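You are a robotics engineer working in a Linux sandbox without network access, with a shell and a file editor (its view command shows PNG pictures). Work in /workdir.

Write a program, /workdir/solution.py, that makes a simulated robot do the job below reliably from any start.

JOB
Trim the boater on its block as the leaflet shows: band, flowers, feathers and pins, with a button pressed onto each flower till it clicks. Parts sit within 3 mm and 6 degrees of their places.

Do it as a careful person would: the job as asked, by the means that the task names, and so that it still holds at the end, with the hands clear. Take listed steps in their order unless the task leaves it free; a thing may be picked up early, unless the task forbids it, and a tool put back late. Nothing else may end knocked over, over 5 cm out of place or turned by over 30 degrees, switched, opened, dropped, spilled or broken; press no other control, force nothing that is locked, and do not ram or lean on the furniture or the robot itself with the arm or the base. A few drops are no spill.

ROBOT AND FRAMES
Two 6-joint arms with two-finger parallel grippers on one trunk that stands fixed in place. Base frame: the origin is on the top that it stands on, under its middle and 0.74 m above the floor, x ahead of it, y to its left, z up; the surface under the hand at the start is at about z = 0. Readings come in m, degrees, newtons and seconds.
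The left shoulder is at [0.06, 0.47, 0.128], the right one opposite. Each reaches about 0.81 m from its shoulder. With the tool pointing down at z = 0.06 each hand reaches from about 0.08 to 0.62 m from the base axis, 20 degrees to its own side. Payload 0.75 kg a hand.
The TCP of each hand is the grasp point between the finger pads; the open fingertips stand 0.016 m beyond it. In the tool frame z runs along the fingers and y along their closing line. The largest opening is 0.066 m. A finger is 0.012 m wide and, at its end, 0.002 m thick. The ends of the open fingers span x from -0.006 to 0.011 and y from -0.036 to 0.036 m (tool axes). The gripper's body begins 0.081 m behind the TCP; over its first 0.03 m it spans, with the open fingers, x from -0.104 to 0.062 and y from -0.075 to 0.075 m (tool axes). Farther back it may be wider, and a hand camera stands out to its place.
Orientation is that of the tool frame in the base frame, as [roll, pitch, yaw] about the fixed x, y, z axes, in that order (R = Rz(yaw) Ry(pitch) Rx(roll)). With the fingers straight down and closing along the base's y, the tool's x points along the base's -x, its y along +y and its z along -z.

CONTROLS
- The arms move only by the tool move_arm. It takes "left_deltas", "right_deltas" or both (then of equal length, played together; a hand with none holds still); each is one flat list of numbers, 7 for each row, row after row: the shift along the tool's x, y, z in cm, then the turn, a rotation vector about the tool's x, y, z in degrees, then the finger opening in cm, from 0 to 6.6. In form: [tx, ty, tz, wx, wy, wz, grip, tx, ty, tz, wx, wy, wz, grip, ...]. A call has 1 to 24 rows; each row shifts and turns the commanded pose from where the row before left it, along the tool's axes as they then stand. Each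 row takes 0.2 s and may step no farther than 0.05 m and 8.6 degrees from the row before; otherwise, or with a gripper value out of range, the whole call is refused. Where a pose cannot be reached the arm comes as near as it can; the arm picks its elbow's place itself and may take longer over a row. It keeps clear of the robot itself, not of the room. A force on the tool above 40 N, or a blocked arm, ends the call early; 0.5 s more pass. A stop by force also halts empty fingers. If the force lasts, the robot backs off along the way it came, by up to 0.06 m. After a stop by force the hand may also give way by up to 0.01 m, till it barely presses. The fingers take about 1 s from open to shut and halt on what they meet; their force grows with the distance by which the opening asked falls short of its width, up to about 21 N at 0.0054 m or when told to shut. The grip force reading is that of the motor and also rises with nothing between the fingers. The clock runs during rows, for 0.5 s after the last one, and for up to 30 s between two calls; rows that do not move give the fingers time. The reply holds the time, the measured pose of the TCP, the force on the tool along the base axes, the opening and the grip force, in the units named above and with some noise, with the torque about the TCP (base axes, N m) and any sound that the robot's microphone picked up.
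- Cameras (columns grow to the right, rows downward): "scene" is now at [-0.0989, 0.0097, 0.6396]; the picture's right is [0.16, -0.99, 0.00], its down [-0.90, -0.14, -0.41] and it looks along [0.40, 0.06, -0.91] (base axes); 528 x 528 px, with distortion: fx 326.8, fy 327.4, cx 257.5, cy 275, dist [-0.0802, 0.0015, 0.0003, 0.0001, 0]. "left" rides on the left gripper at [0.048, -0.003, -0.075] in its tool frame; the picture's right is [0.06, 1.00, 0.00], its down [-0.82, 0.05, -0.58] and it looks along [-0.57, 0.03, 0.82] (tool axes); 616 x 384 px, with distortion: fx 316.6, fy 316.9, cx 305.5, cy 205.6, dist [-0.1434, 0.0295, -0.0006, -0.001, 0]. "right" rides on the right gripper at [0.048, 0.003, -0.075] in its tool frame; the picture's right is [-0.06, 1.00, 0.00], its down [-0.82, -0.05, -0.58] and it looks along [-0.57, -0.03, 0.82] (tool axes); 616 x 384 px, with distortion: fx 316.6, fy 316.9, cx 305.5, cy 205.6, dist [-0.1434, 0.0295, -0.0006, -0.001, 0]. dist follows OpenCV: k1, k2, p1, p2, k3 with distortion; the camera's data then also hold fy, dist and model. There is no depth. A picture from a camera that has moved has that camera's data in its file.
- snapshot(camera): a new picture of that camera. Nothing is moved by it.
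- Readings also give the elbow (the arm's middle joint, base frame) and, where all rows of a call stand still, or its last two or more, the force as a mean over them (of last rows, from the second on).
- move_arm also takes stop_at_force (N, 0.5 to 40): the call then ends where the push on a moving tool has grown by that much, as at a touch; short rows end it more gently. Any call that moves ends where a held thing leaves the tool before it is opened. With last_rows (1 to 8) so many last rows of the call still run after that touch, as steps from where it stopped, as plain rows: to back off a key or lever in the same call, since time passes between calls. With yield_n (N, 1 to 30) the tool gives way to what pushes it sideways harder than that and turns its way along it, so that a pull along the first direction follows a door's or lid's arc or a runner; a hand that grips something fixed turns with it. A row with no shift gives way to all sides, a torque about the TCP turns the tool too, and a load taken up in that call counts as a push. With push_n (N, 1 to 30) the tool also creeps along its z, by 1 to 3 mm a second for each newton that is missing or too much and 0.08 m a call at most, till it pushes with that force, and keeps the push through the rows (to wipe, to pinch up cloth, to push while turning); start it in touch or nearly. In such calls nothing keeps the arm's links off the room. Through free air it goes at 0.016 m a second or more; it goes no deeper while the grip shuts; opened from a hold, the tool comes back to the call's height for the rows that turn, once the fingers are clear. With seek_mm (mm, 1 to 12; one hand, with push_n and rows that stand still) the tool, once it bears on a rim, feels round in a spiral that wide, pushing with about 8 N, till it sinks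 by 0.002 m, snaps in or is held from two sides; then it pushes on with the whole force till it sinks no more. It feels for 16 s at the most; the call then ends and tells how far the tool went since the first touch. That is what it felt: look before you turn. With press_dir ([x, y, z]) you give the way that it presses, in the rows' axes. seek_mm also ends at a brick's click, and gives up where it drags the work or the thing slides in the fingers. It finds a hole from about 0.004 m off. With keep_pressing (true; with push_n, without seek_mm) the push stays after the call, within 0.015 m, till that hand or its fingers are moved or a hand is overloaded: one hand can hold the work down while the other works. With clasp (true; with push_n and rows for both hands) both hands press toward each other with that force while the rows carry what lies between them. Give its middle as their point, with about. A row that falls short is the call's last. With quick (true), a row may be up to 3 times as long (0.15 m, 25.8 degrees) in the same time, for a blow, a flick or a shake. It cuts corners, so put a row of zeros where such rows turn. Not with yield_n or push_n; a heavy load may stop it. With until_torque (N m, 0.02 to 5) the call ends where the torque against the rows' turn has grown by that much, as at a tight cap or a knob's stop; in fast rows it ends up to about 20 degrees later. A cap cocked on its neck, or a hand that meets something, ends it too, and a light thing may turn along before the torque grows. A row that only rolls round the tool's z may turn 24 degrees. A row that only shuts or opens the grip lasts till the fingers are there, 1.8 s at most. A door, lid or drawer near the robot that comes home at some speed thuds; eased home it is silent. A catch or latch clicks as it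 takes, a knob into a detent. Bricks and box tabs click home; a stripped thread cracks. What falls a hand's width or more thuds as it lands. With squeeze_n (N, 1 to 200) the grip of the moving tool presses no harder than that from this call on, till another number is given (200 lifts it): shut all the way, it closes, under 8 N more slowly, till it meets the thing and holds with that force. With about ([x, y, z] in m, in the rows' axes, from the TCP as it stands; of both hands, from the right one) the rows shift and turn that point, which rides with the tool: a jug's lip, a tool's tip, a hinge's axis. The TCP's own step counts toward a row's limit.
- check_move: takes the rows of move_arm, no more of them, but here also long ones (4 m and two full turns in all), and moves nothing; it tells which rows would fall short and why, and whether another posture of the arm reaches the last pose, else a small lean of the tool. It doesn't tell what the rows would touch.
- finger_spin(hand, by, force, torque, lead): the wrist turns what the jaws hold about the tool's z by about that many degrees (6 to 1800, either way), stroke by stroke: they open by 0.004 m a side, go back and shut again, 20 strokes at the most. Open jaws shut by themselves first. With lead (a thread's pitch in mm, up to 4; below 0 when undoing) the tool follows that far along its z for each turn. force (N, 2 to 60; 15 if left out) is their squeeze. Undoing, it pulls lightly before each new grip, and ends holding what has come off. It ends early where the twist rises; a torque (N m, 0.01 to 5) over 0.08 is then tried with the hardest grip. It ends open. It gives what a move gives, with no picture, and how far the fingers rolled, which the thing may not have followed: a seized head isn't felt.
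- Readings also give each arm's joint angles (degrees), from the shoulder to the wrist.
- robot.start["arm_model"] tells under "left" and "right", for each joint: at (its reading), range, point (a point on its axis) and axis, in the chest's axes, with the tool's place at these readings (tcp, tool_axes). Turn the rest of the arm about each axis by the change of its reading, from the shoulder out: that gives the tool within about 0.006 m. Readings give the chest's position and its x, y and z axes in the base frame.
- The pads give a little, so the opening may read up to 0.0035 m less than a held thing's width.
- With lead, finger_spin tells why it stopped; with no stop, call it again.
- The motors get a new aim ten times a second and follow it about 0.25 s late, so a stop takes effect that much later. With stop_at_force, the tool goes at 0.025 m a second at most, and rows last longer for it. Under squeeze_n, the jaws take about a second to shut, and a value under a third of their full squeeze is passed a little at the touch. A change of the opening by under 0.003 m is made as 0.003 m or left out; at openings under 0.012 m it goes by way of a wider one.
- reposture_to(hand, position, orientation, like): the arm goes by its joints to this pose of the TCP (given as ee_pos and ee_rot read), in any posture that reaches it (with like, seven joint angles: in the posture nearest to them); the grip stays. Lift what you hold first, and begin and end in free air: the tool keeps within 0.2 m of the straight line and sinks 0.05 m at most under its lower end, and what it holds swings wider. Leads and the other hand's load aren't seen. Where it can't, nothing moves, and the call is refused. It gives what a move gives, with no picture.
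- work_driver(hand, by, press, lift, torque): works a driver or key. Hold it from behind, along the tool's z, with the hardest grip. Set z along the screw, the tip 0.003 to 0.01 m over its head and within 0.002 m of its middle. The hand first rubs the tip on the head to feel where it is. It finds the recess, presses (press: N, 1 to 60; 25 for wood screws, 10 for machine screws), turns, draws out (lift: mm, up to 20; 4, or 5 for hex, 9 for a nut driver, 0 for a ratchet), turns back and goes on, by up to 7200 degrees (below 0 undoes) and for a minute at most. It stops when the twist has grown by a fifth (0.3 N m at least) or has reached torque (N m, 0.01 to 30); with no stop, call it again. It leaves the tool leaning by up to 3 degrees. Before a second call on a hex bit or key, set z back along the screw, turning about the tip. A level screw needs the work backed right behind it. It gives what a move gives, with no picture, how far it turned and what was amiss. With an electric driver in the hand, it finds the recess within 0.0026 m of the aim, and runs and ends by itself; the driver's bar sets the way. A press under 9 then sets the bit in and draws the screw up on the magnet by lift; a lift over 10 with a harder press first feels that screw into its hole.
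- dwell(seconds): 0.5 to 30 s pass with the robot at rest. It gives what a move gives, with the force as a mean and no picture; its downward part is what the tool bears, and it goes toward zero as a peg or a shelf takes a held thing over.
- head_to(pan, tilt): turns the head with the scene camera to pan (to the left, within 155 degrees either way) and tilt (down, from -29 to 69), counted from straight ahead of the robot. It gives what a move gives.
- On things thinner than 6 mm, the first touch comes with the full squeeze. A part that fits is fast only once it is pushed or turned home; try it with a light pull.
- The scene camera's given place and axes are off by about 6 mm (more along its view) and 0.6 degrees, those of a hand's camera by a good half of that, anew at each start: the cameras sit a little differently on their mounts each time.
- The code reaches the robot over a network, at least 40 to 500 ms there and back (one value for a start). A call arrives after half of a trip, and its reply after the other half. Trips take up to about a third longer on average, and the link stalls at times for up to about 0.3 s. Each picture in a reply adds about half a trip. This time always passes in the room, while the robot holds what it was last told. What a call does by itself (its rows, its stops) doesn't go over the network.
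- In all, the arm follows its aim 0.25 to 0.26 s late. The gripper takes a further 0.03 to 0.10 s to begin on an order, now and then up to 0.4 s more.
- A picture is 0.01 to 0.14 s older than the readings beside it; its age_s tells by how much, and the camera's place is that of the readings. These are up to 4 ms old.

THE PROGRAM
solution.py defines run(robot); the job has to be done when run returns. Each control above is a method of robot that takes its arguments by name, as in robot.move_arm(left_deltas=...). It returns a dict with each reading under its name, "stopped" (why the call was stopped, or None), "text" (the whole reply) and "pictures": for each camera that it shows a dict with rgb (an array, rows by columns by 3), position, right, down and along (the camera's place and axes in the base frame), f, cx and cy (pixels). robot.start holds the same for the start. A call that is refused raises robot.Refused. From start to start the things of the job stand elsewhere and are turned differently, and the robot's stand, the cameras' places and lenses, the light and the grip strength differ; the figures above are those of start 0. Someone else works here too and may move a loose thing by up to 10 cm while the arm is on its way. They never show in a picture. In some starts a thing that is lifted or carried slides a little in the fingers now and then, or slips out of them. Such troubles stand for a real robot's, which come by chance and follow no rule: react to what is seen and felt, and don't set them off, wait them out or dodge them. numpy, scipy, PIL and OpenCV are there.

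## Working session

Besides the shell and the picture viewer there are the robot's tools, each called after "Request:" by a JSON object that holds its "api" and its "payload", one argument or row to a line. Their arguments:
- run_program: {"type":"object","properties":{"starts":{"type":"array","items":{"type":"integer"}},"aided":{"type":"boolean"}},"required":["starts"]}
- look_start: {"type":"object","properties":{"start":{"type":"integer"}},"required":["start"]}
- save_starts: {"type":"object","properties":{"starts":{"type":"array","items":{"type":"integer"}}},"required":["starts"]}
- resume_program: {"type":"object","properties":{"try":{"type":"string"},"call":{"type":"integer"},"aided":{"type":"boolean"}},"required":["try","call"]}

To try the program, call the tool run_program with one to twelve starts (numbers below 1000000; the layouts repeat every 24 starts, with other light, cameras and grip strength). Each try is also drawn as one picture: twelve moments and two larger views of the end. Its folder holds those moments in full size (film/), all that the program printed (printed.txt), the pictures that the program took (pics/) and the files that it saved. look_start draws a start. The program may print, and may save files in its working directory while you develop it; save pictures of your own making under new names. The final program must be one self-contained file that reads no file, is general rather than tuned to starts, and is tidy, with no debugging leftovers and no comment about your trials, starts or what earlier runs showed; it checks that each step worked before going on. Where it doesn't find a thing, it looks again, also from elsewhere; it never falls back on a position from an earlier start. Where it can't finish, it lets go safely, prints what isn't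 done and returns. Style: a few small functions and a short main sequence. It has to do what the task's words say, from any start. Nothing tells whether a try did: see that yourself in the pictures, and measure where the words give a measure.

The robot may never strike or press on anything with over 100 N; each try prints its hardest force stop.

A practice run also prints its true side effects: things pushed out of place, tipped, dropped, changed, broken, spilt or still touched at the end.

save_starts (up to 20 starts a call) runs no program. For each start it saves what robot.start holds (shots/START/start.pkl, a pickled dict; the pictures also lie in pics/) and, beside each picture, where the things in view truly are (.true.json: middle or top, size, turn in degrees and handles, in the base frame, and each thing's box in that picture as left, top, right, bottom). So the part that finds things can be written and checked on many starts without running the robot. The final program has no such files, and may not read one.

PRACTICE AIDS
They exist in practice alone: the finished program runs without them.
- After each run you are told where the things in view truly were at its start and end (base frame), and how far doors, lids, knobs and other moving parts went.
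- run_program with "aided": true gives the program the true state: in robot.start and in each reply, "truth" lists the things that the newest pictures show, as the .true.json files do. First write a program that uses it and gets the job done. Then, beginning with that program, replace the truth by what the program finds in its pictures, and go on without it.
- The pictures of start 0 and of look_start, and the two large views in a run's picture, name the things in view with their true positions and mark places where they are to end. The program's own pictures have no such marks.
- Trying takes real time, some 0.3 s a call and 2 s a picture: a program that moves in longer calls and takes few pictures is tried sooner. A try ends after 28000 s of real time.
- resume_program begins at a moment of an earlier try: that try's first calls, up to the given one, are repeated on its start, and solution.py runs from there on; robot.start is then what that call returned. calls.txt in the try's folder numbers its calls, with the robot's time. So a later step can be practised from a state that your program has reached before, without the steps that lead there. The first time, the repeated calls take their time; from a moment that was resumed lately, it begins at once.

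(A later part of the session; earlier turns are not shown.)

```bash
cd /workdir && cat src/c_shapes.py src/d_arm.py
```

```text
# ---------------------------------------------------------------- shapes

def oval(a, b, z, x=0.0, y=0.0):
    t = np.linspace(0, 2 * np.pi, int(10 * np.sqrt(max(a, b))) + 4, endpoint=False)
    return np.c_[x + a * np.cos(t), y + b * np.sin(t), np.full(len(t), z)]


def drum(a, b, bottom, top):
    return np.vstack([oval(a, b, bottom), oval(a, b, top)])


def lathe(*profile, x=0.0, y=0.0):
    """A round piece from pairs of radius and height."""
    return np.vstack([oval(r, r, z, x, y) for r, z in profile])


def block(x, y, z, pitch=1e3):
    """A grid of points that fills the box with these ranges."""
    axes = [np.linspace(a, b, int(abs(b - a) / pitch) + 2) for a, b in (x, y, z)]
    return np.unique(np.stack(np.meshgrid(*axes), -1).reshape(-1, 3), axis=0)


def petals(at, radius, turned, *heights):
    angles = np.radians(np.arange(0, 360, 60) + turned)
    return [oval(0.85 * at, 0.85 * at, heights[0])] + [
        lathe(*((radius, z) for z in heights), x=at * np.cos(a), y=at * np.sin(a)) for a in angles]


def vane(*stations):
    """A stretch of a feather, from pairs of half width and height; it curves toward y."""
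    return np.array([(x, 1.5 + (z - 25) / 47 + ((z - 25) / 42) ** 2 + y, z)
                     for w, z in stations for x in (w, -w) for y in (1.05, -1.05)])


def squashed(shape, direction, ratio):
    S = np.eye(3) + (ratio - 1) * np.outer(direction, direction)
    return [layer._replace(pieces=[piece @ S for piece in layer.pieces]) for layer in shape]


class Solid:
    """A convex obstacle, the hull of some points."""

    def __init__(self, points):
        faces = np.unique(ConvexHull(points).equations[:, :3].round(1), axis=0)
        normals = np.vstack([faces, np.delete(block((-1, 1), (-1, 1), (-1, 1), 2), 13, 0)])
        self.points, self.normals = points, normals / norm(normals, axis=1, keepdims=True)
        self.offsets = (points @ self.normals.T).max(0)
        self.middle = (points.min(0) + points.max(0)) / 2
        self.radius = norm(points - self.middle, axis=1).max()

    def distance(self, points):
        return (points @ self.normals.T - self.offsets).max(-1)


def solids(*clouds):
    return [Solid(cloud) for cloud in clouds]


BRIGHT, DARK = (1 / 3,) * 3, (-1 / 3,) * 3
GILT, NAVY = ((0, 0, -1), (0.7, 0, -0.7)), np.array([DARK, (-0.3, -0.5, 0.8)])

# The hat's frame lies on the table, x away from the robot. Each flower's colour names its peg.
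BRIM_TOP, PEG_TOP, CROWN_TOP = 25.0, 44.3, 88.0
PEGS = {'red': (-60.6, 88.3), 'yellow': (-95.7, 34.2), 'pink': (-95.7, -34.2), 'blue': (-60.6, -88.3)}
CROWN = np.vstack([oval(70, 80, BRIM_TOP), oval(68, 78, 82), oval(65, 75, CROWN_TOP)])
HAT_SOLIDS = solids(drum(127, 137, 21, BRIM_TOP - 1), drum(115, 125, 0, 21), CROWN,
                    *(lathe((3, BRIM_TOP), (3, PEG_TOP), x=x, y=y) for x, y in PEGS.values()))

# The band's x points at its bow. Pins and feathers have their origin where they rest on a rim.
BAND_TOP = 26.0
BOW_TUBES, PLAIN_TUBES = ([(x, y, BAND_TOP) for y in (19, -19)] for x in (95, -95))
BOW, LUGS = block((82, 108), (-33, 33), (0, BAND_TOP)), block((-101, -82), (-25, 25), (0, BAND_TOP))
BAND = [Layer(DARK, [oval(3.85, 3.85, z, x, y) for x, y, z in BOW_TUBES + PLAIN_TUBES]),
        Layer(ANY, [oval(5.6, 5.6, z, x, y) for x, y, z in BOW_TUBES + PLAIN_TUBES]),
        Layer(ANY, [lathe((5.6, 0.2), (5.6, z - 1), x=x, y=y) for x, y, z in PLAIN_TUBES]),
        Layer(HIDES, [BOW]),
        Layer(-NAVY, [oval(81.5, 71.45, BAND_TOP + 0.1), oval(81.5, 71.45, 0.7)], hole=True, round=True),
        Layer(NAVY, [drum(84.45, 74.2, 0.7, BAND_TOP + 0.1)], round=True)]
FLOWER_TOP, BUTTON_TOP = 11.0, 14.0
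FLOWER = [Layer(DARK, [oval(3.1, 3.1, FLOWER_TOP)]), Layer(ANY, petals(10.2, 5.6, 0, FLOWER_TOP)),
          Layer(ANY, petals(13.7, 8, 30, 8.1)), Layer(ANY, petals(14.8, 8.6, 0, 4, 0))]
BUTTON = [Layer(GILT, [lathe((8.3, 0), (8.7, 4), (8.85, 8), (8, 11), (5, 13.4), (1, BUTTON_TOP))])]
SHAFT_LENGTH = 21.0
SHAFT = lathe((1, -SHAFT_LENGTH), (2, -18), (2, 0))
PEARL = lathe(*((7.4 * np.cos(t), 33.2 + 8.4 * np.sin(t)) for t in np.linspace(-1.4, 1.4, 11)))
PIN = [Layer(ANY, [PEARL]), Layer(GILT, [lathe((2.9, 0), (2.9, 28)), lathe((4.9, 0), (4.9, 2.6))]),
       Layer(ANY, [SHAFT])]
FERRULE = lathe((5.1, 0), (5.1, 19.8), (2.5, 24.2))
VANE = [vane((0.4, 25), (4.7, 31), (8.2, 37), (11.5, 49), (12.3, 62)),
        vane((12.3, 62), (10.4, 78), (5.8, 93), (1, 103))]
PLUMES = {colour: [Layer(DARK, [FERRULE]), Layer((tint, DARK), VANE), Layer(ANY, [SHAFT])]
          for colour, tint in (('green', (-0.5, 1, -0.5)), ('purple', (0.5, -1, 0.5)))}

# The holder's x points from its feathers to its pins.
HOLDER_TOP = 28.0
HOLES = {'green feather': -75, 'purple feather': -25, 'first pin': 25, 'second pin': 75}
HOLDER_BLOCK = block((-100, 100), (-25, 25), (0, HOLDER_TOP))
HOLDER = [Layer(((1.5, -1, -0.5), np.divide(BRIGHT, 2)), [HOLDER_BLOCK])]

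# A leaflet stands on an easel, whose frame lies at the board's foot; the board leans toward x.
EASEL_WIDTH, EASEL_DEPTH = 420.0, 193.0
BOARD = apply(turn('y', 30), block((-2, 2), (-210, 210), (0, 306)))
FOOT = block((0, EASEL_DEPTH), (-210, 210), (0, 3))
RIBS = [np.array([[x, y + dy, z] for x, z in ((0, 0), (185, 0), (110, 190)) for dy in (-4, 4)]) for y in (-127, 127)]
EASEL = [Layer(ANY, [BOARD, FOOT])]
EASEL_SOLIDS = solids(np.vstack([BOARD, apply(turn('y', 30), block((24, 24), (-210, 210), (14, 250)))]), FOOT, *RIBS)


def hat_shape(bare_pegs):
    pegs = [lathe((2.4, BRIM_TOP), (2.4, PEG_TOP - 2.4), (1.7, PEG_TOP - 0.7), (0.3, PEG_TOP), x=x, y=y)
            for x, y in bare_pegs]
    return [Layer(HIDES, [CROWN]), Layer(GILT, pegs), Layer((1, 0, 0), [oval(125.1, 135, BRIM_TOP)], round=True)]


# The gripper in the tool's frame. A finger's y counts outward from its pad.
PADS = shift(3, 0, 10)
FINGER_TIP = np.array([[13.9, 16.7, -16], [8.14, 0.13, 16.4], [-1.85, -0.12, 15.3], [-13.4, 3.1, -16]])
FINGER_ROOT = np.array([FINGER_TIP[0], FINGER_TIP[3], [14, 0, -16], [18, 24, -30], [18, 48, -30],
                        [25, 48, -60], [25, 0, -60], [-24, 3, -45], [-24, 48, -45]])
FINGER_SLICES = [block((np.interp(z, (-80, -16, 16), (-25, -13.5, -2.5)), np.interp(z, (-80, -16, 16), (25, 14, 8.5))),
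                       (0, np.interp(z, (-80, -30, -16, 16), (26, 24, 17, 2))), (z, z), 14)
                 for z in (16, 8, 0, -8, -16, -28, -42, -58, -74)]
FINGER = np.vstack(FINGER_SLICES)
HOUSING = [block((-32, 32), (-75, 75), (-111, -81), 26), block((-104, -32), (-38, 38), (-140, -96), 26),
           block((35, 64), (-22, 22), (-110, -66), 23), block((-35, 35), (-35, 35), (-230, -140), 46)]
FINGER_SOLIDS, HAND_SOLIDS = solids(np.vstack(FINGER_SLICES[:5]), np.vstack(FINGER_SLICES[4:])), solids(*HOUSING)
FOREARM_SOLIDS = solids(block((-40, 340), (-40, 40), (-40, 40)))
UPPER_ARM_SOLIDS = solids(block((-100, 0), (-40, 40), (-300, 40)))
STAND_SOLIDS = solids(drum(48, 48, 0, 30), block((-28, 28), (-28, 28), (0, 700)), block((-130, 0), (-30, 30), (500, 700)), *(
    piece + [60, y, 0] for y in (470, -470) for piece in (drum(103, 103, 0, 125), drum(55, 55, 0, 190))))


def finger_frames(width):
    return [np.diag([1.0, sign, 1, 1]) @ shift(0, width / 2) for sign in (1, -1)]


def both_fingers(points, width):
    return [apply(T, points) for T in finger_frames(width)]


def finger_shape(width):
    return [Layer(HIDES, both_fingers(FINGER_ROOT, width)), Layer(DARK, both_fingers(FINGER_TIP, width))]


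# ---------------------------------------------------------------- things and arms

class Trouble(Exception):
    """A step did not work out; it may be tried again."""


FAR = 60.0


def gaps_to(bodies, points):
    """Distance, up to FAR, from points to the nearest of these pairs of pose and solids."""
    flat = points.reshape(-1, 3)
    gaps, squares = np.full(len(flat), FAR), (flat * flat).sum(1)
    for T, pieces in bodies:
        for solid in pieces:
            middle = apply(T, [solid.middle])[0]
            near = np.flatnonzero(squares - flat @ (2 * middle) < (solid.radius + FAR) ** 2 - middle @ middle)
            if len(near):
                gaps[near] = np.minimum(gaps[near], solid.distance(apply(inv(T), flat[near])))
    return gaps.reshape(points.shape[:-1])


def hand_bodies(T, width):
    return [(T, HAND_SOLIDS)] + [(T @ F, FINGER_SOLIDS) for F in finger_frames(width)]


def hand_points(width):
    return np.vstack(HOUSING + both_fingers(FINGER, width))


class Thing:
    """Something with a believed pose: on the table, or riding on a carrier (an arm or a thing)."""

    def __init__(self, cell, name, shape, pieces):
        self.cell, self.belief, self.name, self.shape, self.solids = cell, cell.belief, name, shape, pieces
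        self.cloud = np.vstack([s.points[::1 + len(s.points) // 40] for s in pieces])
        self.carrier = self.pivot = self.offset = None
        cell.things[name] = self

    def put(self, T, sigma, carrier=None, pivot=None):
        """Believe it at T in the carrier's frame, give or take sigma about a pivot."""
        self.carrier, self.pivot = carrier, T if pivot is None else pivot
        self.offset = inv(self.pivot) @ T
        self.belief.fade(self.name, sigma)

    def forget(self):
        self.carrier = self.pivot = None

    def located(self):
        return self.pivot is not None and (not isinstance(self.carrier, Thing) or self.carrier.located())

    def local(self):
        return self.pivot @ from_step(self.belief[self.name]) @ self.offset

    def pose(self):
        return self.carrier.pose() @ self.local() if self.carrier else self.local()

    def look(self):
        """Its shape as it shows now."""
        return self.shape


FRICTION = np.array([0.08, 0.65, 0.38, 0.1, 0.1, 0.1])      # how far each joint trails its command
STIFFNESS = np.array([43, 280, 230, 10, 37, 10]) * 17.45    # N mm per degree
PLAY = (0.5,) * 3 + (0.1,) * 3                              # what the model of an arm's errors leaves over


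class Arm:
    """Moves the true tool pose: it undoes the believed errors of the readings and joint friction."""

    def __init__(self, cell, side):
        self.cell, self.belief, self.side = cell, cell.belief, side
        self.belief.fade(side, (2,) * 6 + (6,) * 3 + (3.5,) * 3 + (0.4,) * 3)
        self.belief.fade(side + ' play', PLAY)
        self.q = None
        self.read()
        self.command, self.opening = links(side, self.q)[1], 66.0
        self.drag, self.sag = np.zeros(6), np.zeros(6)

    def read(self):
        reply = self.cell.reply
        T = shift(*np.multiply(reply[self.side + '_ee_pos'], 1000))
        T[:3, :3] = Rotation.from_euler('xyz', reply[self.side + '_ee_rot'], degrees=True).as_matrix()
        q = joints(self.side, T)
        if self.q is not None:
            self.belief.fade(self.side + ' play', PLAY, np.exp(-norm(q - self.q) / 40))
        self.q, self.width = q, 1000 * reply[self.side + '_gripper_width']

    def pose(self, q=None):
        error = self.belief[self.side]
        tool = links(self.side, (self.q if q is None else q) + error[:6])[1]
        return shift(*error[6:9]) @ tool @ from_step(self.belief[self.side + ' play'])

    def aim(self, T):
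        """The joint readings at which the tool truly has the pose T."""
        error = self.belief[self.side]
        return joints(self.side, shift(*-error[6:9]) @ T @ from_step(-self.belief[self.side + ' play'])) - error[:6]

    def mount(self):
        s = SIDE[self.side]
        return (shift(48, -3 * s, -74.7) @ turn('z', 90 - 3.45 * s) @ turn('x', -35.1)
                @ from_step(self.belief[self.side][9:]))

    def other(self):
        return next(arm for arm in self.cell.arms if arm is not self)

    def load(self):
        return next((t for t in self.cell.things.values() if t.carrier is self), None)

    def bodies(self):
        elbow = links(self.side, self.q)[0]
        return hand_bodies(self.pose(), self.width) + [(elbow, FOREARM_SOLIDS),
                                                       (elbow @ turn('y', 90 - self.q[2]), UPPER_ARM_SOLIDS)]

    def snapshot(self):
        picture = self.cell.robot.snapshot(camera=self.side)['pictures'][self.side]
        fingers = both_fingers(FINGER_TIP, self.width) + both_fingers(FINGER_ROOT, self.width)
        return View(self, picture, lambda: self.pose() @ self.mount(), [apply(inv(self.mount()), p) for p in fingers])

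    def send(self, poses, **options):
        """Command these poses, in rows that the robot accepts; return why it stopped, if it did."""
        rows = []
        for T in poses:
            whole = to_step(inv(self.command) @ T)
            for left in range(int(max(norm(whole[:3]) / 48, norm(whole[3:]) / 8.3)) + 1, 0, -1):
                step = to_step(inv(self.command) @ T) / left
                self.command = self.command @ from_step(step)
                rows.append([*step[:3] / 10, *step[3:], self.opening / 10])
        for first in range(0, len(rows), 24):
            deltas = [float(v) for row in rows[first:first + 24] for v in row]
            self.cell.note(self.cell.robot.move_arm(**{self.side + '_deltas': deltas}, **options))
            if self.cell.reply['stopped']:
                self.command, self.drag, self.sag = links(self.side, self.q)[1], np.zeros(6), np.zeros(6)
                return self.cell.reply['stopped']

    def follow(self, path, push=None, rest=2):
        """Take the joints along a path. In free air, learn from where they come to rest; in touch,
        bear down with `push` newtons."""
        poses, before = [], self.q
        tips = place(self.pose(self.q + np.vstack([np.zeros(6), np.eye(6)])) @ PADS)
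        strain = (push or 0) * np.degrees(tips[0, 2] - tips[1:, 2]) / STIFFNESS
        for q in path:
            self.drag = np.clip(self.drag + (q - before) / 0.2, -1, 1)
            poses.append(links(self.side, q + self.sag + self.drag * FRICTION + strain)[1])
            before = q
        stop = self.send(poses + poses[-1:] * rest)
        if stop:
            raise Trouble(f'the {self.side} arm was stopped: {stop}')
        if push is None and not any('out of reach' in key for key in self.cell.reply):
            self.sag = np.clip(self.sag + before - self.q, -3, 3)

    def line(self, T, pace=10, **options):
        """Move straight to T, by `pace` millimetres a row."""
        start = self.pose()
        step = to_step(inv(start) @ T)
        count = int(max(norm(step[:3]) / pace, norm(step[3:]) / 4)) + 1
        self.follow([self.aim(start @ from_step(step * (k + 1) / count)) for k in range(count)], **options)

    def descend(self, T, tip=place(PADS), within=0.6, slack=0.8, stride=8, along=(0, 0, -1)):
        """Come to T along a downward direction, with the point `tip` of the tool on course, and
        return the height that is left if something resists."""
        goal, along, owed, sag = apply(T, [tip])[0], np.divide(along, -along[2]), 0.0, self.sag
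        for _ in range(45):
            at = apply(self.pose(), [tip])[0]
            height = at[2] - goal[2]
            aside = norm((goal - max(height, 0) * along - at)[:2])
            if height < slack and (aside < within or height < -4):
                break
            drop = 0 if height < slack else min(max(height / 2, 3.5), height, stride)
            course = goal - max(height - drop, 0) * along
            if aside > 4 or drop > 6:
                self.line(shift(*course - goal) @ T, 8)
            else:
                self.steer(at, course, drop * along, to_step(T @ inv(self.pose()))[5])
            owed = max(0, owed + drop + apply(self.pose(), [tip])[0, 2] - at[2])
            within += 0.1 * (not drop)
            if owed > 6 + drop or (owed > 3 and self.cell.reply[self.side + '_wrist_force'][2] > 15):
                self.sag = sag
                self.line(self.pose(), push=0)
                break
            sag = self.sag if owed < 1 else sag
        return apply(self.pose(), [tip])[0, 2] - goal[2]

    def steer(self, at, course, sink, yaw):
        """Sink a little, and swing the point that is `at` onto its course. The heavy joints stick
        and slip, so they only ever sink, and the swing is left to the wrist."""
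        now = self.pose()
        wrist = apply(now, [(0, 0, -HAND)])[0]
        error = course - at - sink - np.cross([0, 0, np.radians(yaw)], at - wrist)
        swing = np.degrees([-error[1], error[0]]) / min((at - wrist)[2], -100)
        self.drag[1:3] *= 1 if sink.any() else 0.7
        self.line(shift(*wrist + sink) @ from_step(0.85 * np.r_[0, 0, 0, swing, yaw]) @ shift(*-wrist) @ now, 3)

    def grip(self, opening, **options):
        self.opening = float(np.clip(opening, 0, 66))
        self.send([self.command] * 5, **options)

    def points(self, path, width, load=()):
        """For each set of joint angles, points of the hand with its load, and of the forearm's axis."""
        return (apply(self.pose(path), np.vstack([hand_points(width), *load])),
                apply(links(self.side, path)[0], [[x, 0, 0] for x in range(0, 301, 50)]))

    def travel(self, T, gap=20):
        """Go to T through free air, by the joints."""
        held = self.load()
        bodies, load = self.cell.bodies(self, held), [apply(held.local(), held.cloud)] if held else []

        def clearance(path):
            hand, forearm = self.points(path, max(self.width, self.opening), load)
            return np.hstack([gaps_to(bodies, hand), hand[..., 2] - 10, gaps_to(bodies, forearm) - 35]).min(1)

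        start, goal = self.q, self.aim(T)
        ends, best, corners = clearance(np.array([start, goal])) - 2, -np.inf, None
        if joint_margin(goal) < -3 or ends[1] < -6:
            raise Trouble(f'the {self.side} arm cannot get there')
        for vias in self.detours(start, goal):
            way = [start, *vias, goal]
            path = np.vstack([self.leg(a, b) for a, b in zip(way, way[1:])])
            along = np.cumsum(norm(np.diff(place(self.pose(np.vstack([start, path]))), axis=0), axis=1))
            slack = np.clip(np.minimum(along, along[-1] - along) / 70 - 0.5, 0, 1)
            least = np.minimum(np.interp(along, (0, along[-1]), ends) if along[-1] < 70 else
                               np.where(along < along[-1] / 2, *ends), gap)
            spare = (clearance(path) - least - slack * (gap - least)).min()
            if spare > best:
                best, corners = spare, way
            if best > -1:
                break
        if best < -gap / 2:
            raise Trouble(f'the {self.side} arm finds no free way')
        for a, b in zip(corners, corners[1:]):
            path, self.sag = np.vstack([a, self.leg(a, b, 32, 7)]), np.zeros(6)
            self.follow([*path[1:-1], *(b + share * (path[-2] - b) for share in (0.4, 0.12, 0))], rest=3)
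        if norm(place(T - self.pose())) > 20:
            raise Trouble(f'the {self.side} arm did not get there')

    def leg(self, a, b, pace=15, swing=5):
        """Joint angles from a to b, so close that the tool steps no farther than pace and swing."""
        poses = links(self.side, np.linspace(a, b, 9))[1]
        steps = np.array([to_step(T) for T in inv(poses[:-1]) @ poses[1:]])
        count = int(8 * max(norm(steps[:, :3], axis=1).max() / pace, norm(steps[:, 3:], axis=1).max() / swing)) + 1
        return np.linspace(a, b, count + 1)[1:]

    def detours(self, start, goal):
        """Ever wider ways between two postures: straight, over the top, then at random."""
        yield []
        rng = np.random.default_rng(0)
        for height in (110, 150, 190, 230):
            yield [self.raised(q, height) for q in (start, goal)]
        for spread in np.linspace(0.2, 1, 60):
            height, back = rng.uniform(100, 260), rng.uniform(0, 0.25) * spread
            middle = start + rng.uniform(0.2, 0.8) * (goal - start) + spread * rng.normal(0, (20, 15, 15, 10, 10, 30))
            yield [self.raised(q, height, back) for q in (start, middle, goal)]

    def raised(self, q, height, back=0.0):
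        """A posture with the tool at least that high, drawn in by a share `back` or as the reach demands."""
        T = self.pose(q)
        T[2, 3] = max(T[2, 3], height)
        inward = (place(shoulder(self.side)) - place(T)) * [1, 1, 0]
        options = [self.aim(shift(*share * inward) @ T) for share in back + np.arange(0, 0.4, 0.04)]
        best = next((o for o in options if o[2] > 25), options[-1])
        best[3:] += 360 * np.round((q - best)[3:] / 360)
        return np.clip(best, *JOINT_RANGE.T)

    def park(self):
        home = hand_pose((200, 490 * SIDE[self.side], 260), 0)
        if norm(place(home - self.pose())) > 30:
            self.travel(home)


class Cell:
    """The robot, its two arms and what is known of the things on the table."""

    def __init__(self, robot):
        self.robot, self.reply, self.belief, self.things = robot, robot.start, Belief(), {}
        self.belief.fade('scene', (5, 5, 8, 0.6, 0.6, 0.6))
        self.arms = [Arm(self, side) for side in SIDE]
        self.room, self.doubts, self.clicks = None, [], 0

    def __getitem__(self, name):
        return self.things[name]

    def note(self, reply):
        self.reply = reply
        self.clicks += any(sound in str(reply.get('heard')) for sound in ('snap', 'click'))
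        for arm in self.arms:
            arm.read()

    def bodies(self, *skip):
        """Poses and solids of the stand, the things and the arms."""
        return ([(np.eye(4), STAND_SOLIDS)]
                + [(t.pose(), t.solids) for t in self.things.values() if t.located() and t not in skip]
                + [body for arm in self.arms if arm not in skip for body in arm.bodies()])

    def snapshot(self, pan=0, tilt=60):
        """A picture from the head, with both arms out of the way."""
        for arm in self.arms:
            arm.park()
        if norm(np.subtract(self.reply['head pan, tilt'], (pan, tilt))) > 1:
            self.note(self.robot.head_to(pan=pan, tilt=tilt))
        return self.head_view(self.robot.snapshot(camera='scene')['pictures']['scene'])

    def head_view(self, picture):
        T = shift(*np.multiply(picture['position'], 1000))
        T[:3, :3] = np.transpose([picture['right'], picture['down'], picture['along']])
        return View(None, picture, lambda: T @ from_step(self.belief['scene']))

    def see(self, view, thing, least=0.5):
        """Refine the belief with what a view shows of a thing; return the share that was found."""
        bodies = self.bodies(thing, view.camera)

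        def hidden(points, eye):
            rays = (eye - points) / norm(eye - points, axis=1, keepdims=True)
            steps = np.r_[2:30:2, 30:160:6][:, None]
            return (gaps_to(bodies, points[:, None] + steps * rays[:, None]) < -0.7).any(1)

        return fit(self.belief, view, thing.look(), thing.pose, least, hidden)

    def match(self, view, thing, guesses, sigma, least=0.5, carrier=None):
        """Put a thing at the guessed pose from which it fits the view best; return the share found."""
        shares = []
        for T in guesses if len(guesses) > 1 else ():
            thing.put(T, sigma, carrier)
            shares.append(self.see(view, thing, 2))
        thing.put(guesses[np.argmax(shares or [0])], sigma, carrier)
        return self.see(view, thing, least)
```

```bash
cd /workdir && cat src/e_survey.py src/f_parts.py
```

```text
# ---------------------------------------------------------------- finding things

PITCH = 2.0
GROUND = np.stack(np.meshgrid(np.arange(-80, 680, PITCH), np.arange(-800, 800, PITCH), indexing='ij'), -1)
IN_REACH = (norm(abs(GROUND) - (60, 470), axis=-1) < 680) & (abs(GROUND[..., 1]) < 560)
# Hue (an angle in the plane of red and blue over green), its leeway and saturation, counted from the table's colour.
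HUES = {'red': (-2, 20, 0.35), 'yellow': (-74, 30, 0.13), 'pink': (35, 30, 0.1), 'blue': (114, 22, 0.3),
        'green': (-117, 22, 0.15), 'purple': (56, 22, 0.25), 'gilt': (-62, 22, 0.3), 'straw': (-70, 35, 0.1),
        'wood': (-37, 22, 0.18), 'navy': (100, 28, 0.28)}
PALE = ('yellow', 'pink', 'straw', 'wood')      # colours that sunlight may bleach


def stencils(inside, around, reach, yaws=(0,)):
    """For each yaw, two masks in the plan's grid, from conditions on x and y."""
    x, y = np.meshgrid(*[np.arange(-reach, reach + 1, PITCH)] * 2, indexing='ij')
    turned = {yaw: np.tensordot(turn('z', -yaw)[:2, :2], [x, y], 1) for yaw in yaws}
    return {yaw: [rule(*xy).astype(np.float32) for rule in (inside, around)] for yaw, xy in turned.items()}


def ring(a, b):
    return lambda x, y: (a <= np.hypot(x, y)) & (np.hypot(x, y) <= b)


def frame(inner, outer):
    return lambda x, y: ((abs(x) >= inner[0]) | (abs(y) >= inner[1])) & (abs(x) <= outer[0]) & (abs(y) <= outer[1])


def standing(across, yaw):
    """The spread of a thing that stands on the table."""
    return across, across, 0.2, 0.1, 0.1, yaw


class Survey:
    """Searches one picture for the things on the table, by their colours in a plan view."""

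    def __init__(self, cell, view):
        self.cell, self.view = cell, view
        logs = np.log(view.rgb + 12)
        self.tones = np.dstack([logs[..., 0] - logs[..., 1], logs[..., 2] - logs[..., 1], logs.mean(-1)])
        self.bleached = np.clip((view.rgb.min(-1) - 225) / 15, 0, 1)
        near = (abs(GROUND - (220, 0)) < (200, 420)).all(-1) & (self.plan(self.free() - self.bleached, 0) > 0.9)
        self.tones -= np.median(self.plan(self.tones, 0)[near] if near.any() else self.tones.reshape(-1, 3), 0)

    def plan(self, image, height):
        pixels = self.view.project(np.pad(GROUND, ((0, 0), (0, 0), (0, 1)), constant_values=height))
        return cv2.remap(image.astype(np.float32), pixels.astype(np.float32), None, cv2.INTER_LINEAR)

    def free(self):
        """The pixels that show nothing which is already known."""
        mask, back = np.ones(self.view.rgb.shape[:2], np.float32), inv(self.view.pose())
        clouds = [apply(back @ T, s.points) for T, pieces in self.cell.bodies(self.view.camera) for s in pieces]
        for cloud in [c[c[:, 2] > 10] for c in clouds if norm(c, axis=1).min() > 140] + list(self.view.covers):
            if len(cloud):
                cv2.fillConvexPoly(mask, cv2.convexHull(self.view.pixels(cloud).round().astype(np.int32)), 0)
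        return mask

    def vacant(self):
        """The places in the plan where nothing that is already known stands."""
        mask = np.ones(GROUND.shape[:2], np.uint8)
        for T, pieces in self.cell.bodies(*self.cell.arms):
            for cloud in [apply(T, s.points) for s in pieces if apply(T, s.points)[:, 2].min() < 3]:
                cv2.fillConvexPoly(mask, cv2.convexHull(((cloud[:, :2] - GROUND[0, 0]) / PITCH)[:, ::-1].astype(np.int32)), 0)
        return mask > 0

    def like(self, colour):
        hue, leeway, saturation = HUES[colour]
        off = wrap(np.degrees(np.arctan2(self.tones[..., 1], self.tones[..., 0])) - hue)
        likeness = np.clip(2 * norm(self.tones[..., :2], axis=-1) / saturation - 1, 0, 1) * np.exp(-(off / leeway) ** 4)
        return np.maximum(likeness, 0.6 * self.bleached * (colour in PALE))

    def share(self, image, points):
        pixels = self.view.project(points).astype(np.float32)
        found, shown = (cv2.remap(layer.astype(np.float32), pixels[None], None, cv2.INTER_LINEAR).sum()
                        for layer in (image, np.ones_like(image)))
        return found / max(shown, 1)

    def spot(self, image, height, masks, least, within=IN_REACH):
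        """The pose on the table at which a stencil's inside stands out most from its surround, if it
        does so by `least`. Up to half of it may be hidden."""
        free = self.plan(self.free(), height)
        image, best = self.plan(image, height) * free, None
        doubts = sum(norm(GROUND - point[:2], axis=-1) < 25 for point in self.cell.doubts)
        within = within & self.vacant()
        for yaw, pair in masks.items():
            inside, around = (cv2.filter2D(image, -1, mask, borderType=cv2.BORDER_CONSTANT)
                              / np.maximum(cv2.filter2D(free, -1, mask), mask.sum() / 2) for mask in pair)
            score = (inside - around - (0.1 if self.view.camera else 0.4) * doubts) * within
            if score.max() > least:
                least, best = score.max(), shift(*GROUND.reshape(-1, 2)[score.argmax()]) @ turn('z', yaw)
        return best

    def settle(self, thing, guesses, sigma, least):
        if self.cell.match(self.view, thing, guesses, sigma, least) < least:
            thing.forget()

    def hat(self, thing):
        T = self.spot(self.like('straw'), BRIM_TOP, stencils(ring(0, 122), ring(138, 160), 160), 0.3)
        if T is not None:
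            self.settle(thing, [T], standing(10, 3), 0.5)

    def easel(self, thing):
        """An easel close behind the hat: its white front edge, whether it shows its print or its back,
        then its outline along that edge."""
        def support(T):
            edges = outline(self.view, EASEL, inv(self.view.pose()) @ T)
            if not len(edges.points) or any(abs(T[1, 3] - y) < EASEL_WIDTH - 10 for y in taken):
                return -np.inf
            at, low = self.view.pixels(edges.points)[None], apply(self.view.pose(), edges.points)[:, 2] < 10
            score = edge_scores(self.view, at, edges.normals * 2, np.where(low[:, None, None], BRIGHT, ANY))
            return ((score - 0.3) * cv2.remap(free, at.astype(np.float32), None, cv2.INTER_NEAREST)).sum()

        free = self.free()
        taken = [t.pose()[1, 3] for t in self.cell.things.values() if t.shape is EASEL and t.located()]
        behind = abs(GROUND[..., 0] - self.cell['hat'].pose()[0, 3] - 140) < 70
        behind &= (abs(GROUND[..., 1:] - taken) > EASEL_WIDTH - 40).all(-1)
        brighter = cv2.filter2D(self.tones[..., 2], -1, np.array([[1], [1], [0], [-1], [-1]]) / 2)
        line = stencils(frame((0, 0), (2, 210)), frame((8, 210), (8, 230)), 230, np.arange(-6, 7, 1.5))
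        T = self.spot(np.clip(brighter / 0.2, 0, 1), 2, line, 0.4, behind)
        if T is not None:
            ink = cv2.morphologyEx(self.tones[..., 2], cv2.MORPH_BLACKHAT, np.ones((5, 5))) > 0.15
            face = apply(T @ turn('y', 30), block((0, 0), (-150, 150), (20, 170), 5))
            printed = self.share(ink * free, face) > 0.08 * self.share(free * (1 - self.bleached), face)
            way = np.eye(4) if printed else shift(EASEL_DEPTH) @ turn('z', 180)
            T = max((T @ shift(0, y) @ way for y in range(-180, 181, 4)), key=support)
            self.cell.match(self.view, thing, [T], standing(5, 1.5))

    def holder(self, thing):
        oblong = stencils(frame((0, 0), (100, 30)), frame((110, 44), (124, 58)), 138, range(0, 180, 10))
        within = IN_REACH
        if self.cell['purple feather'].carrier is thing:
            purple = cv2.blur(self.plan(self.like('purple'), HOLDER_TOP + 60), (5, 5)) > 0.5
            within = within & (cv2.dilate(purple.astype(np.uint8), np.ones((41, 41))) > 0)
        T = self.spot(self.like('wood'), HOLDER_TOP / 2, oblong, 0.3, within)
        if T is not None:
            def plumes(H):
                return sum(self.share(self.like(name.split()[0]), apply(H @ shift(x, 0, HOLDER_TOP), block(
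                    (-12, 12), (3, 3), (45, 85), 4))) for name, x in HOLES.items() if 'feather' in name)
            self.settle(thing, max(T, T @ turn('z', 180), key=plumes) @ turn('z', (-5, 0, 5)), standing(5, 4), 0.4)

    def band(self, thing):
        dark = np.clip(-self.tones[..., 2] / 0.5 - 1, 0, 1)
        hoop = stencils(ring(72, 88), lambda x, y: ring(40, 60)(x, y) | ring(100, 110)(x, y), 110)
        T = self.spot(np.maximum(self.like('navy'), 0.5 * dark), BAND_TOP / 2, hoop, 0.2)
        if T is not None:
            red = self.like('red')
            T = max((T @ turn('z', yaw) for yaw in range(0, 360, 5)),
                    key=lambda B: self.share(red, apply(B, block((88, 110), (-36, 36), (12, 24), 4))))
            self.settle(thing, [T @ turn('z', yaw) for yaw in (-8, 0, 8)], standing(5, 6), 0.4)

    def flower(self, thing):
        T = self.spot(self.like(thing.name.split()[0]), 7, stencils(ring(0, 19), ring(27, 35), 36), 0.45)
        if T is not None:
            self.cell.match(self.view, thing, [T @ turn('z', yaw) for yaw in (0, 20, 40)], standing(3, 15))

    def button(self, thing):
        T = self.spot(self.like('gilt'), 7, stencils(ring(0, 8), ring(14, 20), 20), 0.55)
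        if T is not None:
            self.settle(thing, [T], standing(4, 0.1), 0.7 if self.view.camera else 0)

    def room(self):
        """For each place in the plan, the distance to the nearest unknown thing."""
        strange = self.plan((norm(self.tones[..., :2], axis=-1) > 0.12) * self.free(), 12) > 0.5
        strange = cv2.morphologyEx(strange.astype(np.uint8), cv2.MORPH_OPEN, np.ones((7, 7)))
        return PITCH * cv2.distanceTransform(1 - strange, cv2.DIST_L2, 3)


def clutter_gaps(cell, points):
    """Distance from points to the unknown things on the table, which are taken to be low."""
    i, j = np.moveaxis(np.clip((points[..., :2] - GROUND[0, 0]) / PITCH, 0, np.subtract(cell.room.shape, 1)), -1, 0)
    return np.hypot(cell.room[i.astype(int), j.astype(int)], np.maximum(points[..., 2] - 25, 0))
# ---------------------------------------------------------------- parts and how to hold them

# A grip is the tool's pose in the part's frame, where the part is `width` thick. Only a grip that
# `sets` is sure enough for putting the part in its place.
Grip = namedtuple('Grip', 'tool cost opening width squeeze sets', defaults=[200, True])
# A part looks the same after each `period` of yaw (0 if it is round). Its `tip` meets its place when
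# it is still `entry` above it. It is let go `drop` above it, as a part that is pressed on its seat
# jolts the hat, and may end `leeway` degrees off. `search` finds it on the table, and a pinch with
# one of `rights` lines it up in its place.
Kind = namedtuple('Kind', 'shape solids grips period tip entry drop leeway search rights', defaults=[None, ()])


def pinch(point, yaw, tilt=0, roll=0):
    return hand_pose(point, yaw, tilt, roll) @ inv(PADS)


def low_pinches(steepest, *jaws):
    """Grips on a flat thing, with the fingertips just off the ground. Those that lean most reach
    under the brim, but their camera sees too little of where the thing is to set it."""
    leans = (0, 0, 0), (15, 0, 0), (30, 0, 0), (42, 0, 0), (42, 0, 3), (15, 180, 0), (30, 180, 0)
    return [Grip(pinch((-short, 0, 1.5 + 7.8 * np.cos(np.radians(tilt - 40))), 0, tilt, roll),
                 (tilt / 30) ** 2 + roll / 180 + short / 2, *jaws, sets=roll or tilt <= steepest)
            for tilt, roll, short in leans]


def wall_pinches(angle):
    """Grips on the band's wall, at that angle from its bow."""
    x, y = np.cos(np.radians(angle)), np.sin(np.radians(angle))
    normal = np.degrees(np.arctan2(y / 72.8, x / 83))
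    return [Grip(pinch((83 * x, 72.8 * y, 14), normal + way), 2, 26, 3, sets=False) for way in (90, -90)]


TUBE_GRIPS = [Grip(pinch((-95, 0, 14), 0, tilt, roll), abs(tilt) / 12 + roll / 90, 64, 48, sets=not roll)
              for tilt in (-15, 0, 15, 30) for roll in (0, 180)]
WALL_GRIPS = [grip for angle in (50, 90, 130, 230, 270, 310) for grip in wall_pinches(angle)]
PEARL_GRIPS = [Grip(pinch((0, 0, 33), 0, tilt), tilt / 30, 28, 14.5) for tilt in (0, 12, 25)]
VANE_GRIPS = [Grip(shift(0, 2.7, 68) @ turn('x', -4) @ pinch((0, 0, 0), yaw, tilt), 0, 24, 6.3, 10, False)
              for yaw in (0, 180) for tilt in (15, 30, 45, 55)]
FERRULE_GRIPS = [Grip(pinch((0, 0, 12), yaw, tilt), 0, 22, 10, 4)
                 for yaw in (-120, -90, -60, 45, 90, 105, 120) for tilt in (50, 60)]
KINDS = {
    'band': Kind(BAND, solids(drum(85, 75, 0, BAND_TOP), BOW, LUGS), TUBE_GRIPS + WALL_GRIPS, period=360, tip=0,
                 entry=CROWN_TOP - BRIM_TOP, drop=2.5, leeway=0.8, search=Survey.band, rights=TUBE_GRIPS[::2]),
    'flower': Kind(FLOWER, solids(lathe((23, 0), (23, 5), (15, FLOWER_TOP))), low_pinches(30, 54, 44.7, 3), period=60,
                   tip=0, entry=PEG_TOP - BRIM_TOP, drop=5, leeway=4, search=Survey.flower),
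    'button': Kind(BUTTON, solids(*BUTTON[0].pieces), low_pinches(15, 28, 18), period=0, tip=0,
                   entry=PEG_TOP - BRIM_TOP - FLOWER_TOP, drop=2, leeway=20, search=Survey.button),
    'pin': Kind(PIN, solids(PEARL, lathe((4, 0), (3, 28)), SHAFT), PEARL_GRIPS, period=0, tip=-SHAFT_LENGTH,
                entry=SHAFT_LENGTH, drop=8, leeway=6),
    'feather': Kind(None, solids(FERRULE, np.vstack(VANE), SHAFT), VANE_GRIPS + FERRULE_GRIPS, period=360,
                    tip=-SHAFT_LENGTH, entry=SHAFT_LENGTH, drop=8, leeway=3.5, rights=VANE_GRIPS)}


class Part(Thing):
    """A thing that belongs at the pose `spot` on its `seat`."""

    def __init__(self, cell, name, seat, spot):
        self.kind = KINDS[name.split()[-1]]
        super().__init__(cell, name, self.kind.shape or PLUMES[name.split()[0]], self.kind.solids)
        self.seat, self.spot, self.grip, self.seen, self.troubles, self.settings = seat, spot, None, True, 0, 0
        self.fumbled, self.slim = False, self.kind.tip != 0 or self.kind.period == 0
        self.turns = turn('z', np.arange(0, 360, self.kind.period or 30))

    def goal(self):
        return self.seat.pose() @ self.spot

    def holder(self):
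        return self.carrier if isinstance(self.carrier, Arm) else None

    def look(self):
        """Felt and feathers are squashed by the fingers."""
        if self.holder() and self.grip.squeeze < 200:
            return squashed(self.shape, self.local()[1, :3], np.clip(self.carrier.width / self.grip.width, 0.6, 1))
        return self.shape

    def spread(self, sigma):
        """A picture tells nothing of how a button is turned."""
        return sigma * np.where(np.arange(6) < 3, 1, 0.05 if self.kind is KINDS['button'] else 1)

    def rest(self, T, seat):
        """Believe it let go at T on a seat, or on the table. A peg leaves a flower little play."""
        play = 0.4 if seat and self.kind is KINDS['flower'] else 1
        self.put(T, self.spread(np.array([play, play, 1, 2.5, 2.5, 3])), seat)

    def sits(self, way=2.8, angle=None):
        """Whether it is in its place, with a margin for what the cameras cannot tell."""
        if self.carrier is not self.seat:
            return False
        off = inv(self.goal()) @ self.pose()
        yaw = wrap(heading(off), self.kind.period) if self.kind.period else 0
        turned = np.hypot(yaw, np.degrees(np.arccos(min(off[2, 2], 1))))
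        return norm(place(off)) < way and turned < (angle or self.kind.leeway + 0.4 * (self.settings - 1))


def leaflet(cell):
    """The things of the job, and its parts in the order of the leaflet's steps. Those that later
    steps may disturb come up a second time, to be checked."""
    hat = Thing(cell, 'hat', hat_shape(PEGS.values()), HAT_SOLIDS)
    holder = Thing(cell, 'holder', HOLDER, solids(HOLDER_BLOCK))
    for number in range(3):
        Thing(cell, f'easel {number}', EASEL, EASEL_SOLIDS)
    band = Part(cell, 'band', hat, shift(0, 0, BRIM_TOP) @ turn('z', -90))
    flowers = [Part(cell, f'{colour} flower', hat, shift(*peg, BRIM_TOP) @ turn('z', 30)) for colour, peg in PEGS.items()]
    buttons = [Part(cell, f'{colour} flower\'s button', hat, shift(*peg, BRIM_TOP + FLOWER_TOP + 1))
               for colour, peg in PEGS.items()]
    pins = [Part(cell, name, band, shift(*tube)) for name, tube in zip(('first pin', 'second pin'), PLAIN_TUBES)]
    feathers = [Part(cell, name, band, shift(*tube) @ turn('z', 90))
                for name, tube in zip(('green feather', 'purple feather'), BOW_TUBES[::-1])]
    for part in pins + feathers:
        part.put(shift(HOLES[part.name], 0, HOLDER_TOP), (1, 1, 0.3, 2, 2, 2), holder)
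    return [band, *flowers, *(part for pair in zip(flowers, buttons) for part in pair), band, *(pins + feathers) * 2]
```

```bash
cd /workdir && cat src/g_plan.py
```

```text
# ---------------------------------------------------------------- choosing poses

STANDOFF, DETOUR, HOPELESS = 70, 5, 60
Choice = namedtuple('Choice', 'cost arm grip tool')


def strain(arm, poses, width, bodies):
    """What each of these tool poses costs an arm, for lack of reach or of room."""
    q = arm.aim(poses.reshape(-1, 4, 4))
    margin = joint_margin(q)
    cost, able = np.full(len(q), np.inf), margin > 2
    if able.any():
        hand, forearm = arm.points(q[able], width)
        scale = 1 + np.maximum(-hand_points(width)[:, 2], 0) / 50
        hand_gaps, arm_gaps = np.minimum(gaps_to(bodies, hand), hand[..., 2] + 8), gaps_to(bodies, forearm) - 35
        gaps, blocked = np.hstack([hand_gaps / scale, arm_gaps / 4]), np.hstack([hand_gaps, arm_gaps]).min(1) < -3
        clutter = (clutter_gaps(arm.cell, hand) / scale).min(1)
        cost[able] = (np.maximum(25 - margin[able], 0) / 10) ** 2 + (np.maximum(5 - gaps.min(1), 0) / 1.8) ** 2
        cost[able] += np.maximum(6 - clutter, 0) + norm(q[able] - arm.q, axis=1) / 200 + HOPELESS * blocked
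    return cost.reshape(poses.shape[:-2])


def access(arm, part, grip, tools, rise, *skip):
    """What it costs to hold a part at each of these tool poses, to come there and to leave. A part
    comes out of a seat by a `rise`, and off the table along the fingers."""
    bodies = arm.cell.bodies(*arm.cell.arms, part, *skip)
    back = [tools @ shift(0, 0, -way) for way in (0, 12, 30, STANDOFF)]
    up = [shift(0, 0, way) @ tools for way in (rise / 2, rise + 30) if rise]
    cost = strain(arm, np.array(back + up), grip.opening, bodies).max(0) + grip.cost
    if not rise:
        cloud = apply(np.array(back[1:3]) @ inv(grip.tool), part.cloud)
        cost += 2 * np.maximum(1 - gaps_to(bodies, cloud).min((0, 2)), 0)
    return cost


def ways_to_hold(part, T, rise, arms, grips, jitter=0):
    """For each arm and grip, the best way to hold a part that has the pose T."""
    choices = []
    for arm in arms:
        for grip in grips:
            tools = part.turns @ grip.tool
            costs = access(arm, part, grip, T @ tools, rise) + jitter * np.random.rand(len(tools))
            choices.append(Choice(costs.min(), arm, grip, tools[costs.argmin()]))
    return choices


def cheapest(choices, what):
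    best = min(choices, key=lambda choice: choice.cost, default=None)
    if best is None or best.cost > HOPELESS:
        raise Trouble(f'there is no way to {what}')
    return best


def ways_to_set(part):
    choices = ways_to_hold(part, part.goal(), part.kind.entry, part.cell.arms, part.kind.grips)
    return [choice if choice.grip.sets else choice._replace(cost=np.inf) for choice in choices]


def crowding(one, other):
    """What it costs to have both hands on a part, with these grips."""
    tools = np.array([other.tool @ shift(0, 0, -way) for way in (0, STANDOFF / 2, STANDOFF)])
    gap = gaps_to(hand_bodies(one.tool, one.opening), apply(tools, hand_points(other.opening))).min()
    return (max(25 - gap, 0) / 4) ** 2


def onward(part, settings):
    """For each arm and grip, the cost of getting the part to its place from there: at once, or
    after it was taken anew. A part that can stand is set down for that, the others are handed over."""
    def anew(way, other):
        if part.kind.tip:
            return crowding(way.grip, other.grip) if other.arm is not way.arm else np.inf
        return 0

    able = [other for other in settings if other.cost < HOPELESS]
    return [min([way.cost] + [DETOUR + other.cost + anew(way, other) for other in able]) for way in settings]


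def choose_grip(part, rest):
    rise = part.kind.entry if part.carrier else 0
    choices = ways_to_hold(part, part.pose(), rise, part.cell.arms, part.kind.grips, 2 * part.troubles)
    return cheapest([c._replace(cost=c.cost + more) for c, more in zip(choices, rest)], f'take the {part.name}')


def choose_relay(arm, part):
    """A free place on the table where this arm can leave a part for a better grip."""
    cell, yaws = part.cell, turn('z', np.arange(0, part.kind.period or 1, 60))
    points = block((70, 400), (-210, 360), (-part.kind.tip,) * 2, 30)
    spots = np.array([shift(*point) @ yaw for point in points for yaw in yaws])
    cloud = apply(spots, part.cloud)
    room = np.minimum(gaps_to(cell.bodies(*cell.arms, part), cloud), clutter_gaps(cell, cloud)).min(1)
    costs = norm(place(spots) - (130, 0, 0), axis=1) / 50 + (np.maximum(35 - room, 0) / 8) ** 2
    best, choices = min(ways_to_set(part), key=lambda way: way.cost), []
    for k in np.argsort(costs)[:18]:
        leave, take = (ways_to_hold(part, spots[k], 0, [a], [g])[0] for a, g in ((arm, part.grip), best[1:3]))
        choices.append(leave._replace(cost=costs[k] + leave.cost + min(take.cost, HOPELESS / 2),
                                      tool=spots[k] @ leave.tool))
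    return cheapest(choices, f'set the {part.name} down').tool @ inv(part.grip.tool)


def choose_meeting(giver, part):
    """Where to hold out a part, and the other hand's grip on it."""
    taker, bodies, choices = giver.other(), part.cell.bodies(*part.cell.arms, part), []
    places = np.array([shift(x, y, z) @ turn('z', yaw) for x in (150, 200, 250) for y in (-60, 0, 60)
                       for z in (130, 170) for yaw in range(0, 360, 15)])
    held = inv(part.local())
    giving = strain(giver, np.array([places @ held @ shift(0, 0, -way) for way in (0, STANDOFF)]), 24, bodies).max(0)
    for way in ways_to_set(part):
        if way.arm is taker and way.cost < HOPELESS:
            tools = np.array([way.grip.tool @ shift(0, 0, -back) for back in (0, STANDOFF)])
            costs = giving + strain(taker, places @ tools[:, None], way.grip.opening, bodies).max(0)
            cost = costs.min() + way.cost + crowding(part.grip, way.grip)
            choices.append(Choice(cost, taker, way.grip, places[costs.argmin()]))
    return cheapest(choices, f'hand the {part.name} over')


def vantages(point, distance, yaws, tilts):
    """Tool poses whose camera sees a point past the fingertips."""
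    ahead = np.array([48, 0, -75]) + distance * np.array([-0.34, 0, 0.94])
    return np.array([hand_pose(point, yaw, tilt) @ shift(*-ahead) for yaw in yaws for tilt in tilts])


def view_from(arms, point, distance, yaw=None, tilt=15):
    """Take a picture of a point with a hand camera, about from that side and with that lean."""
    cell, choices = arms[0].cell, []
    yaws, tilts = np.arange(-180, 180, 20), np.arange(0, 46, 15)
    poses = vantages(point, distance, yaws, tilts)
    wish = (abs(wrap(yaws - (yaws if yaw is None else yaw)))[:, None] / 20 + abs(tilts - tilt) / 15).ravel()
    for arm in arms:
        bodies = cell.bodies(*cell.arms)
        costs = wish + 5 * strain(arm, shift(0, 0, -20) @ poses, 66, bodies)
        choices.append(Choice(costs.min(), arm, None, poses[costs.argmin()]))
    _, arm, _, T = cheapest(choices, 'look there')
    arm.other().park()
    arm.opening = 66
    arm.travel(T, 30)
    return arm.snapshot()
```

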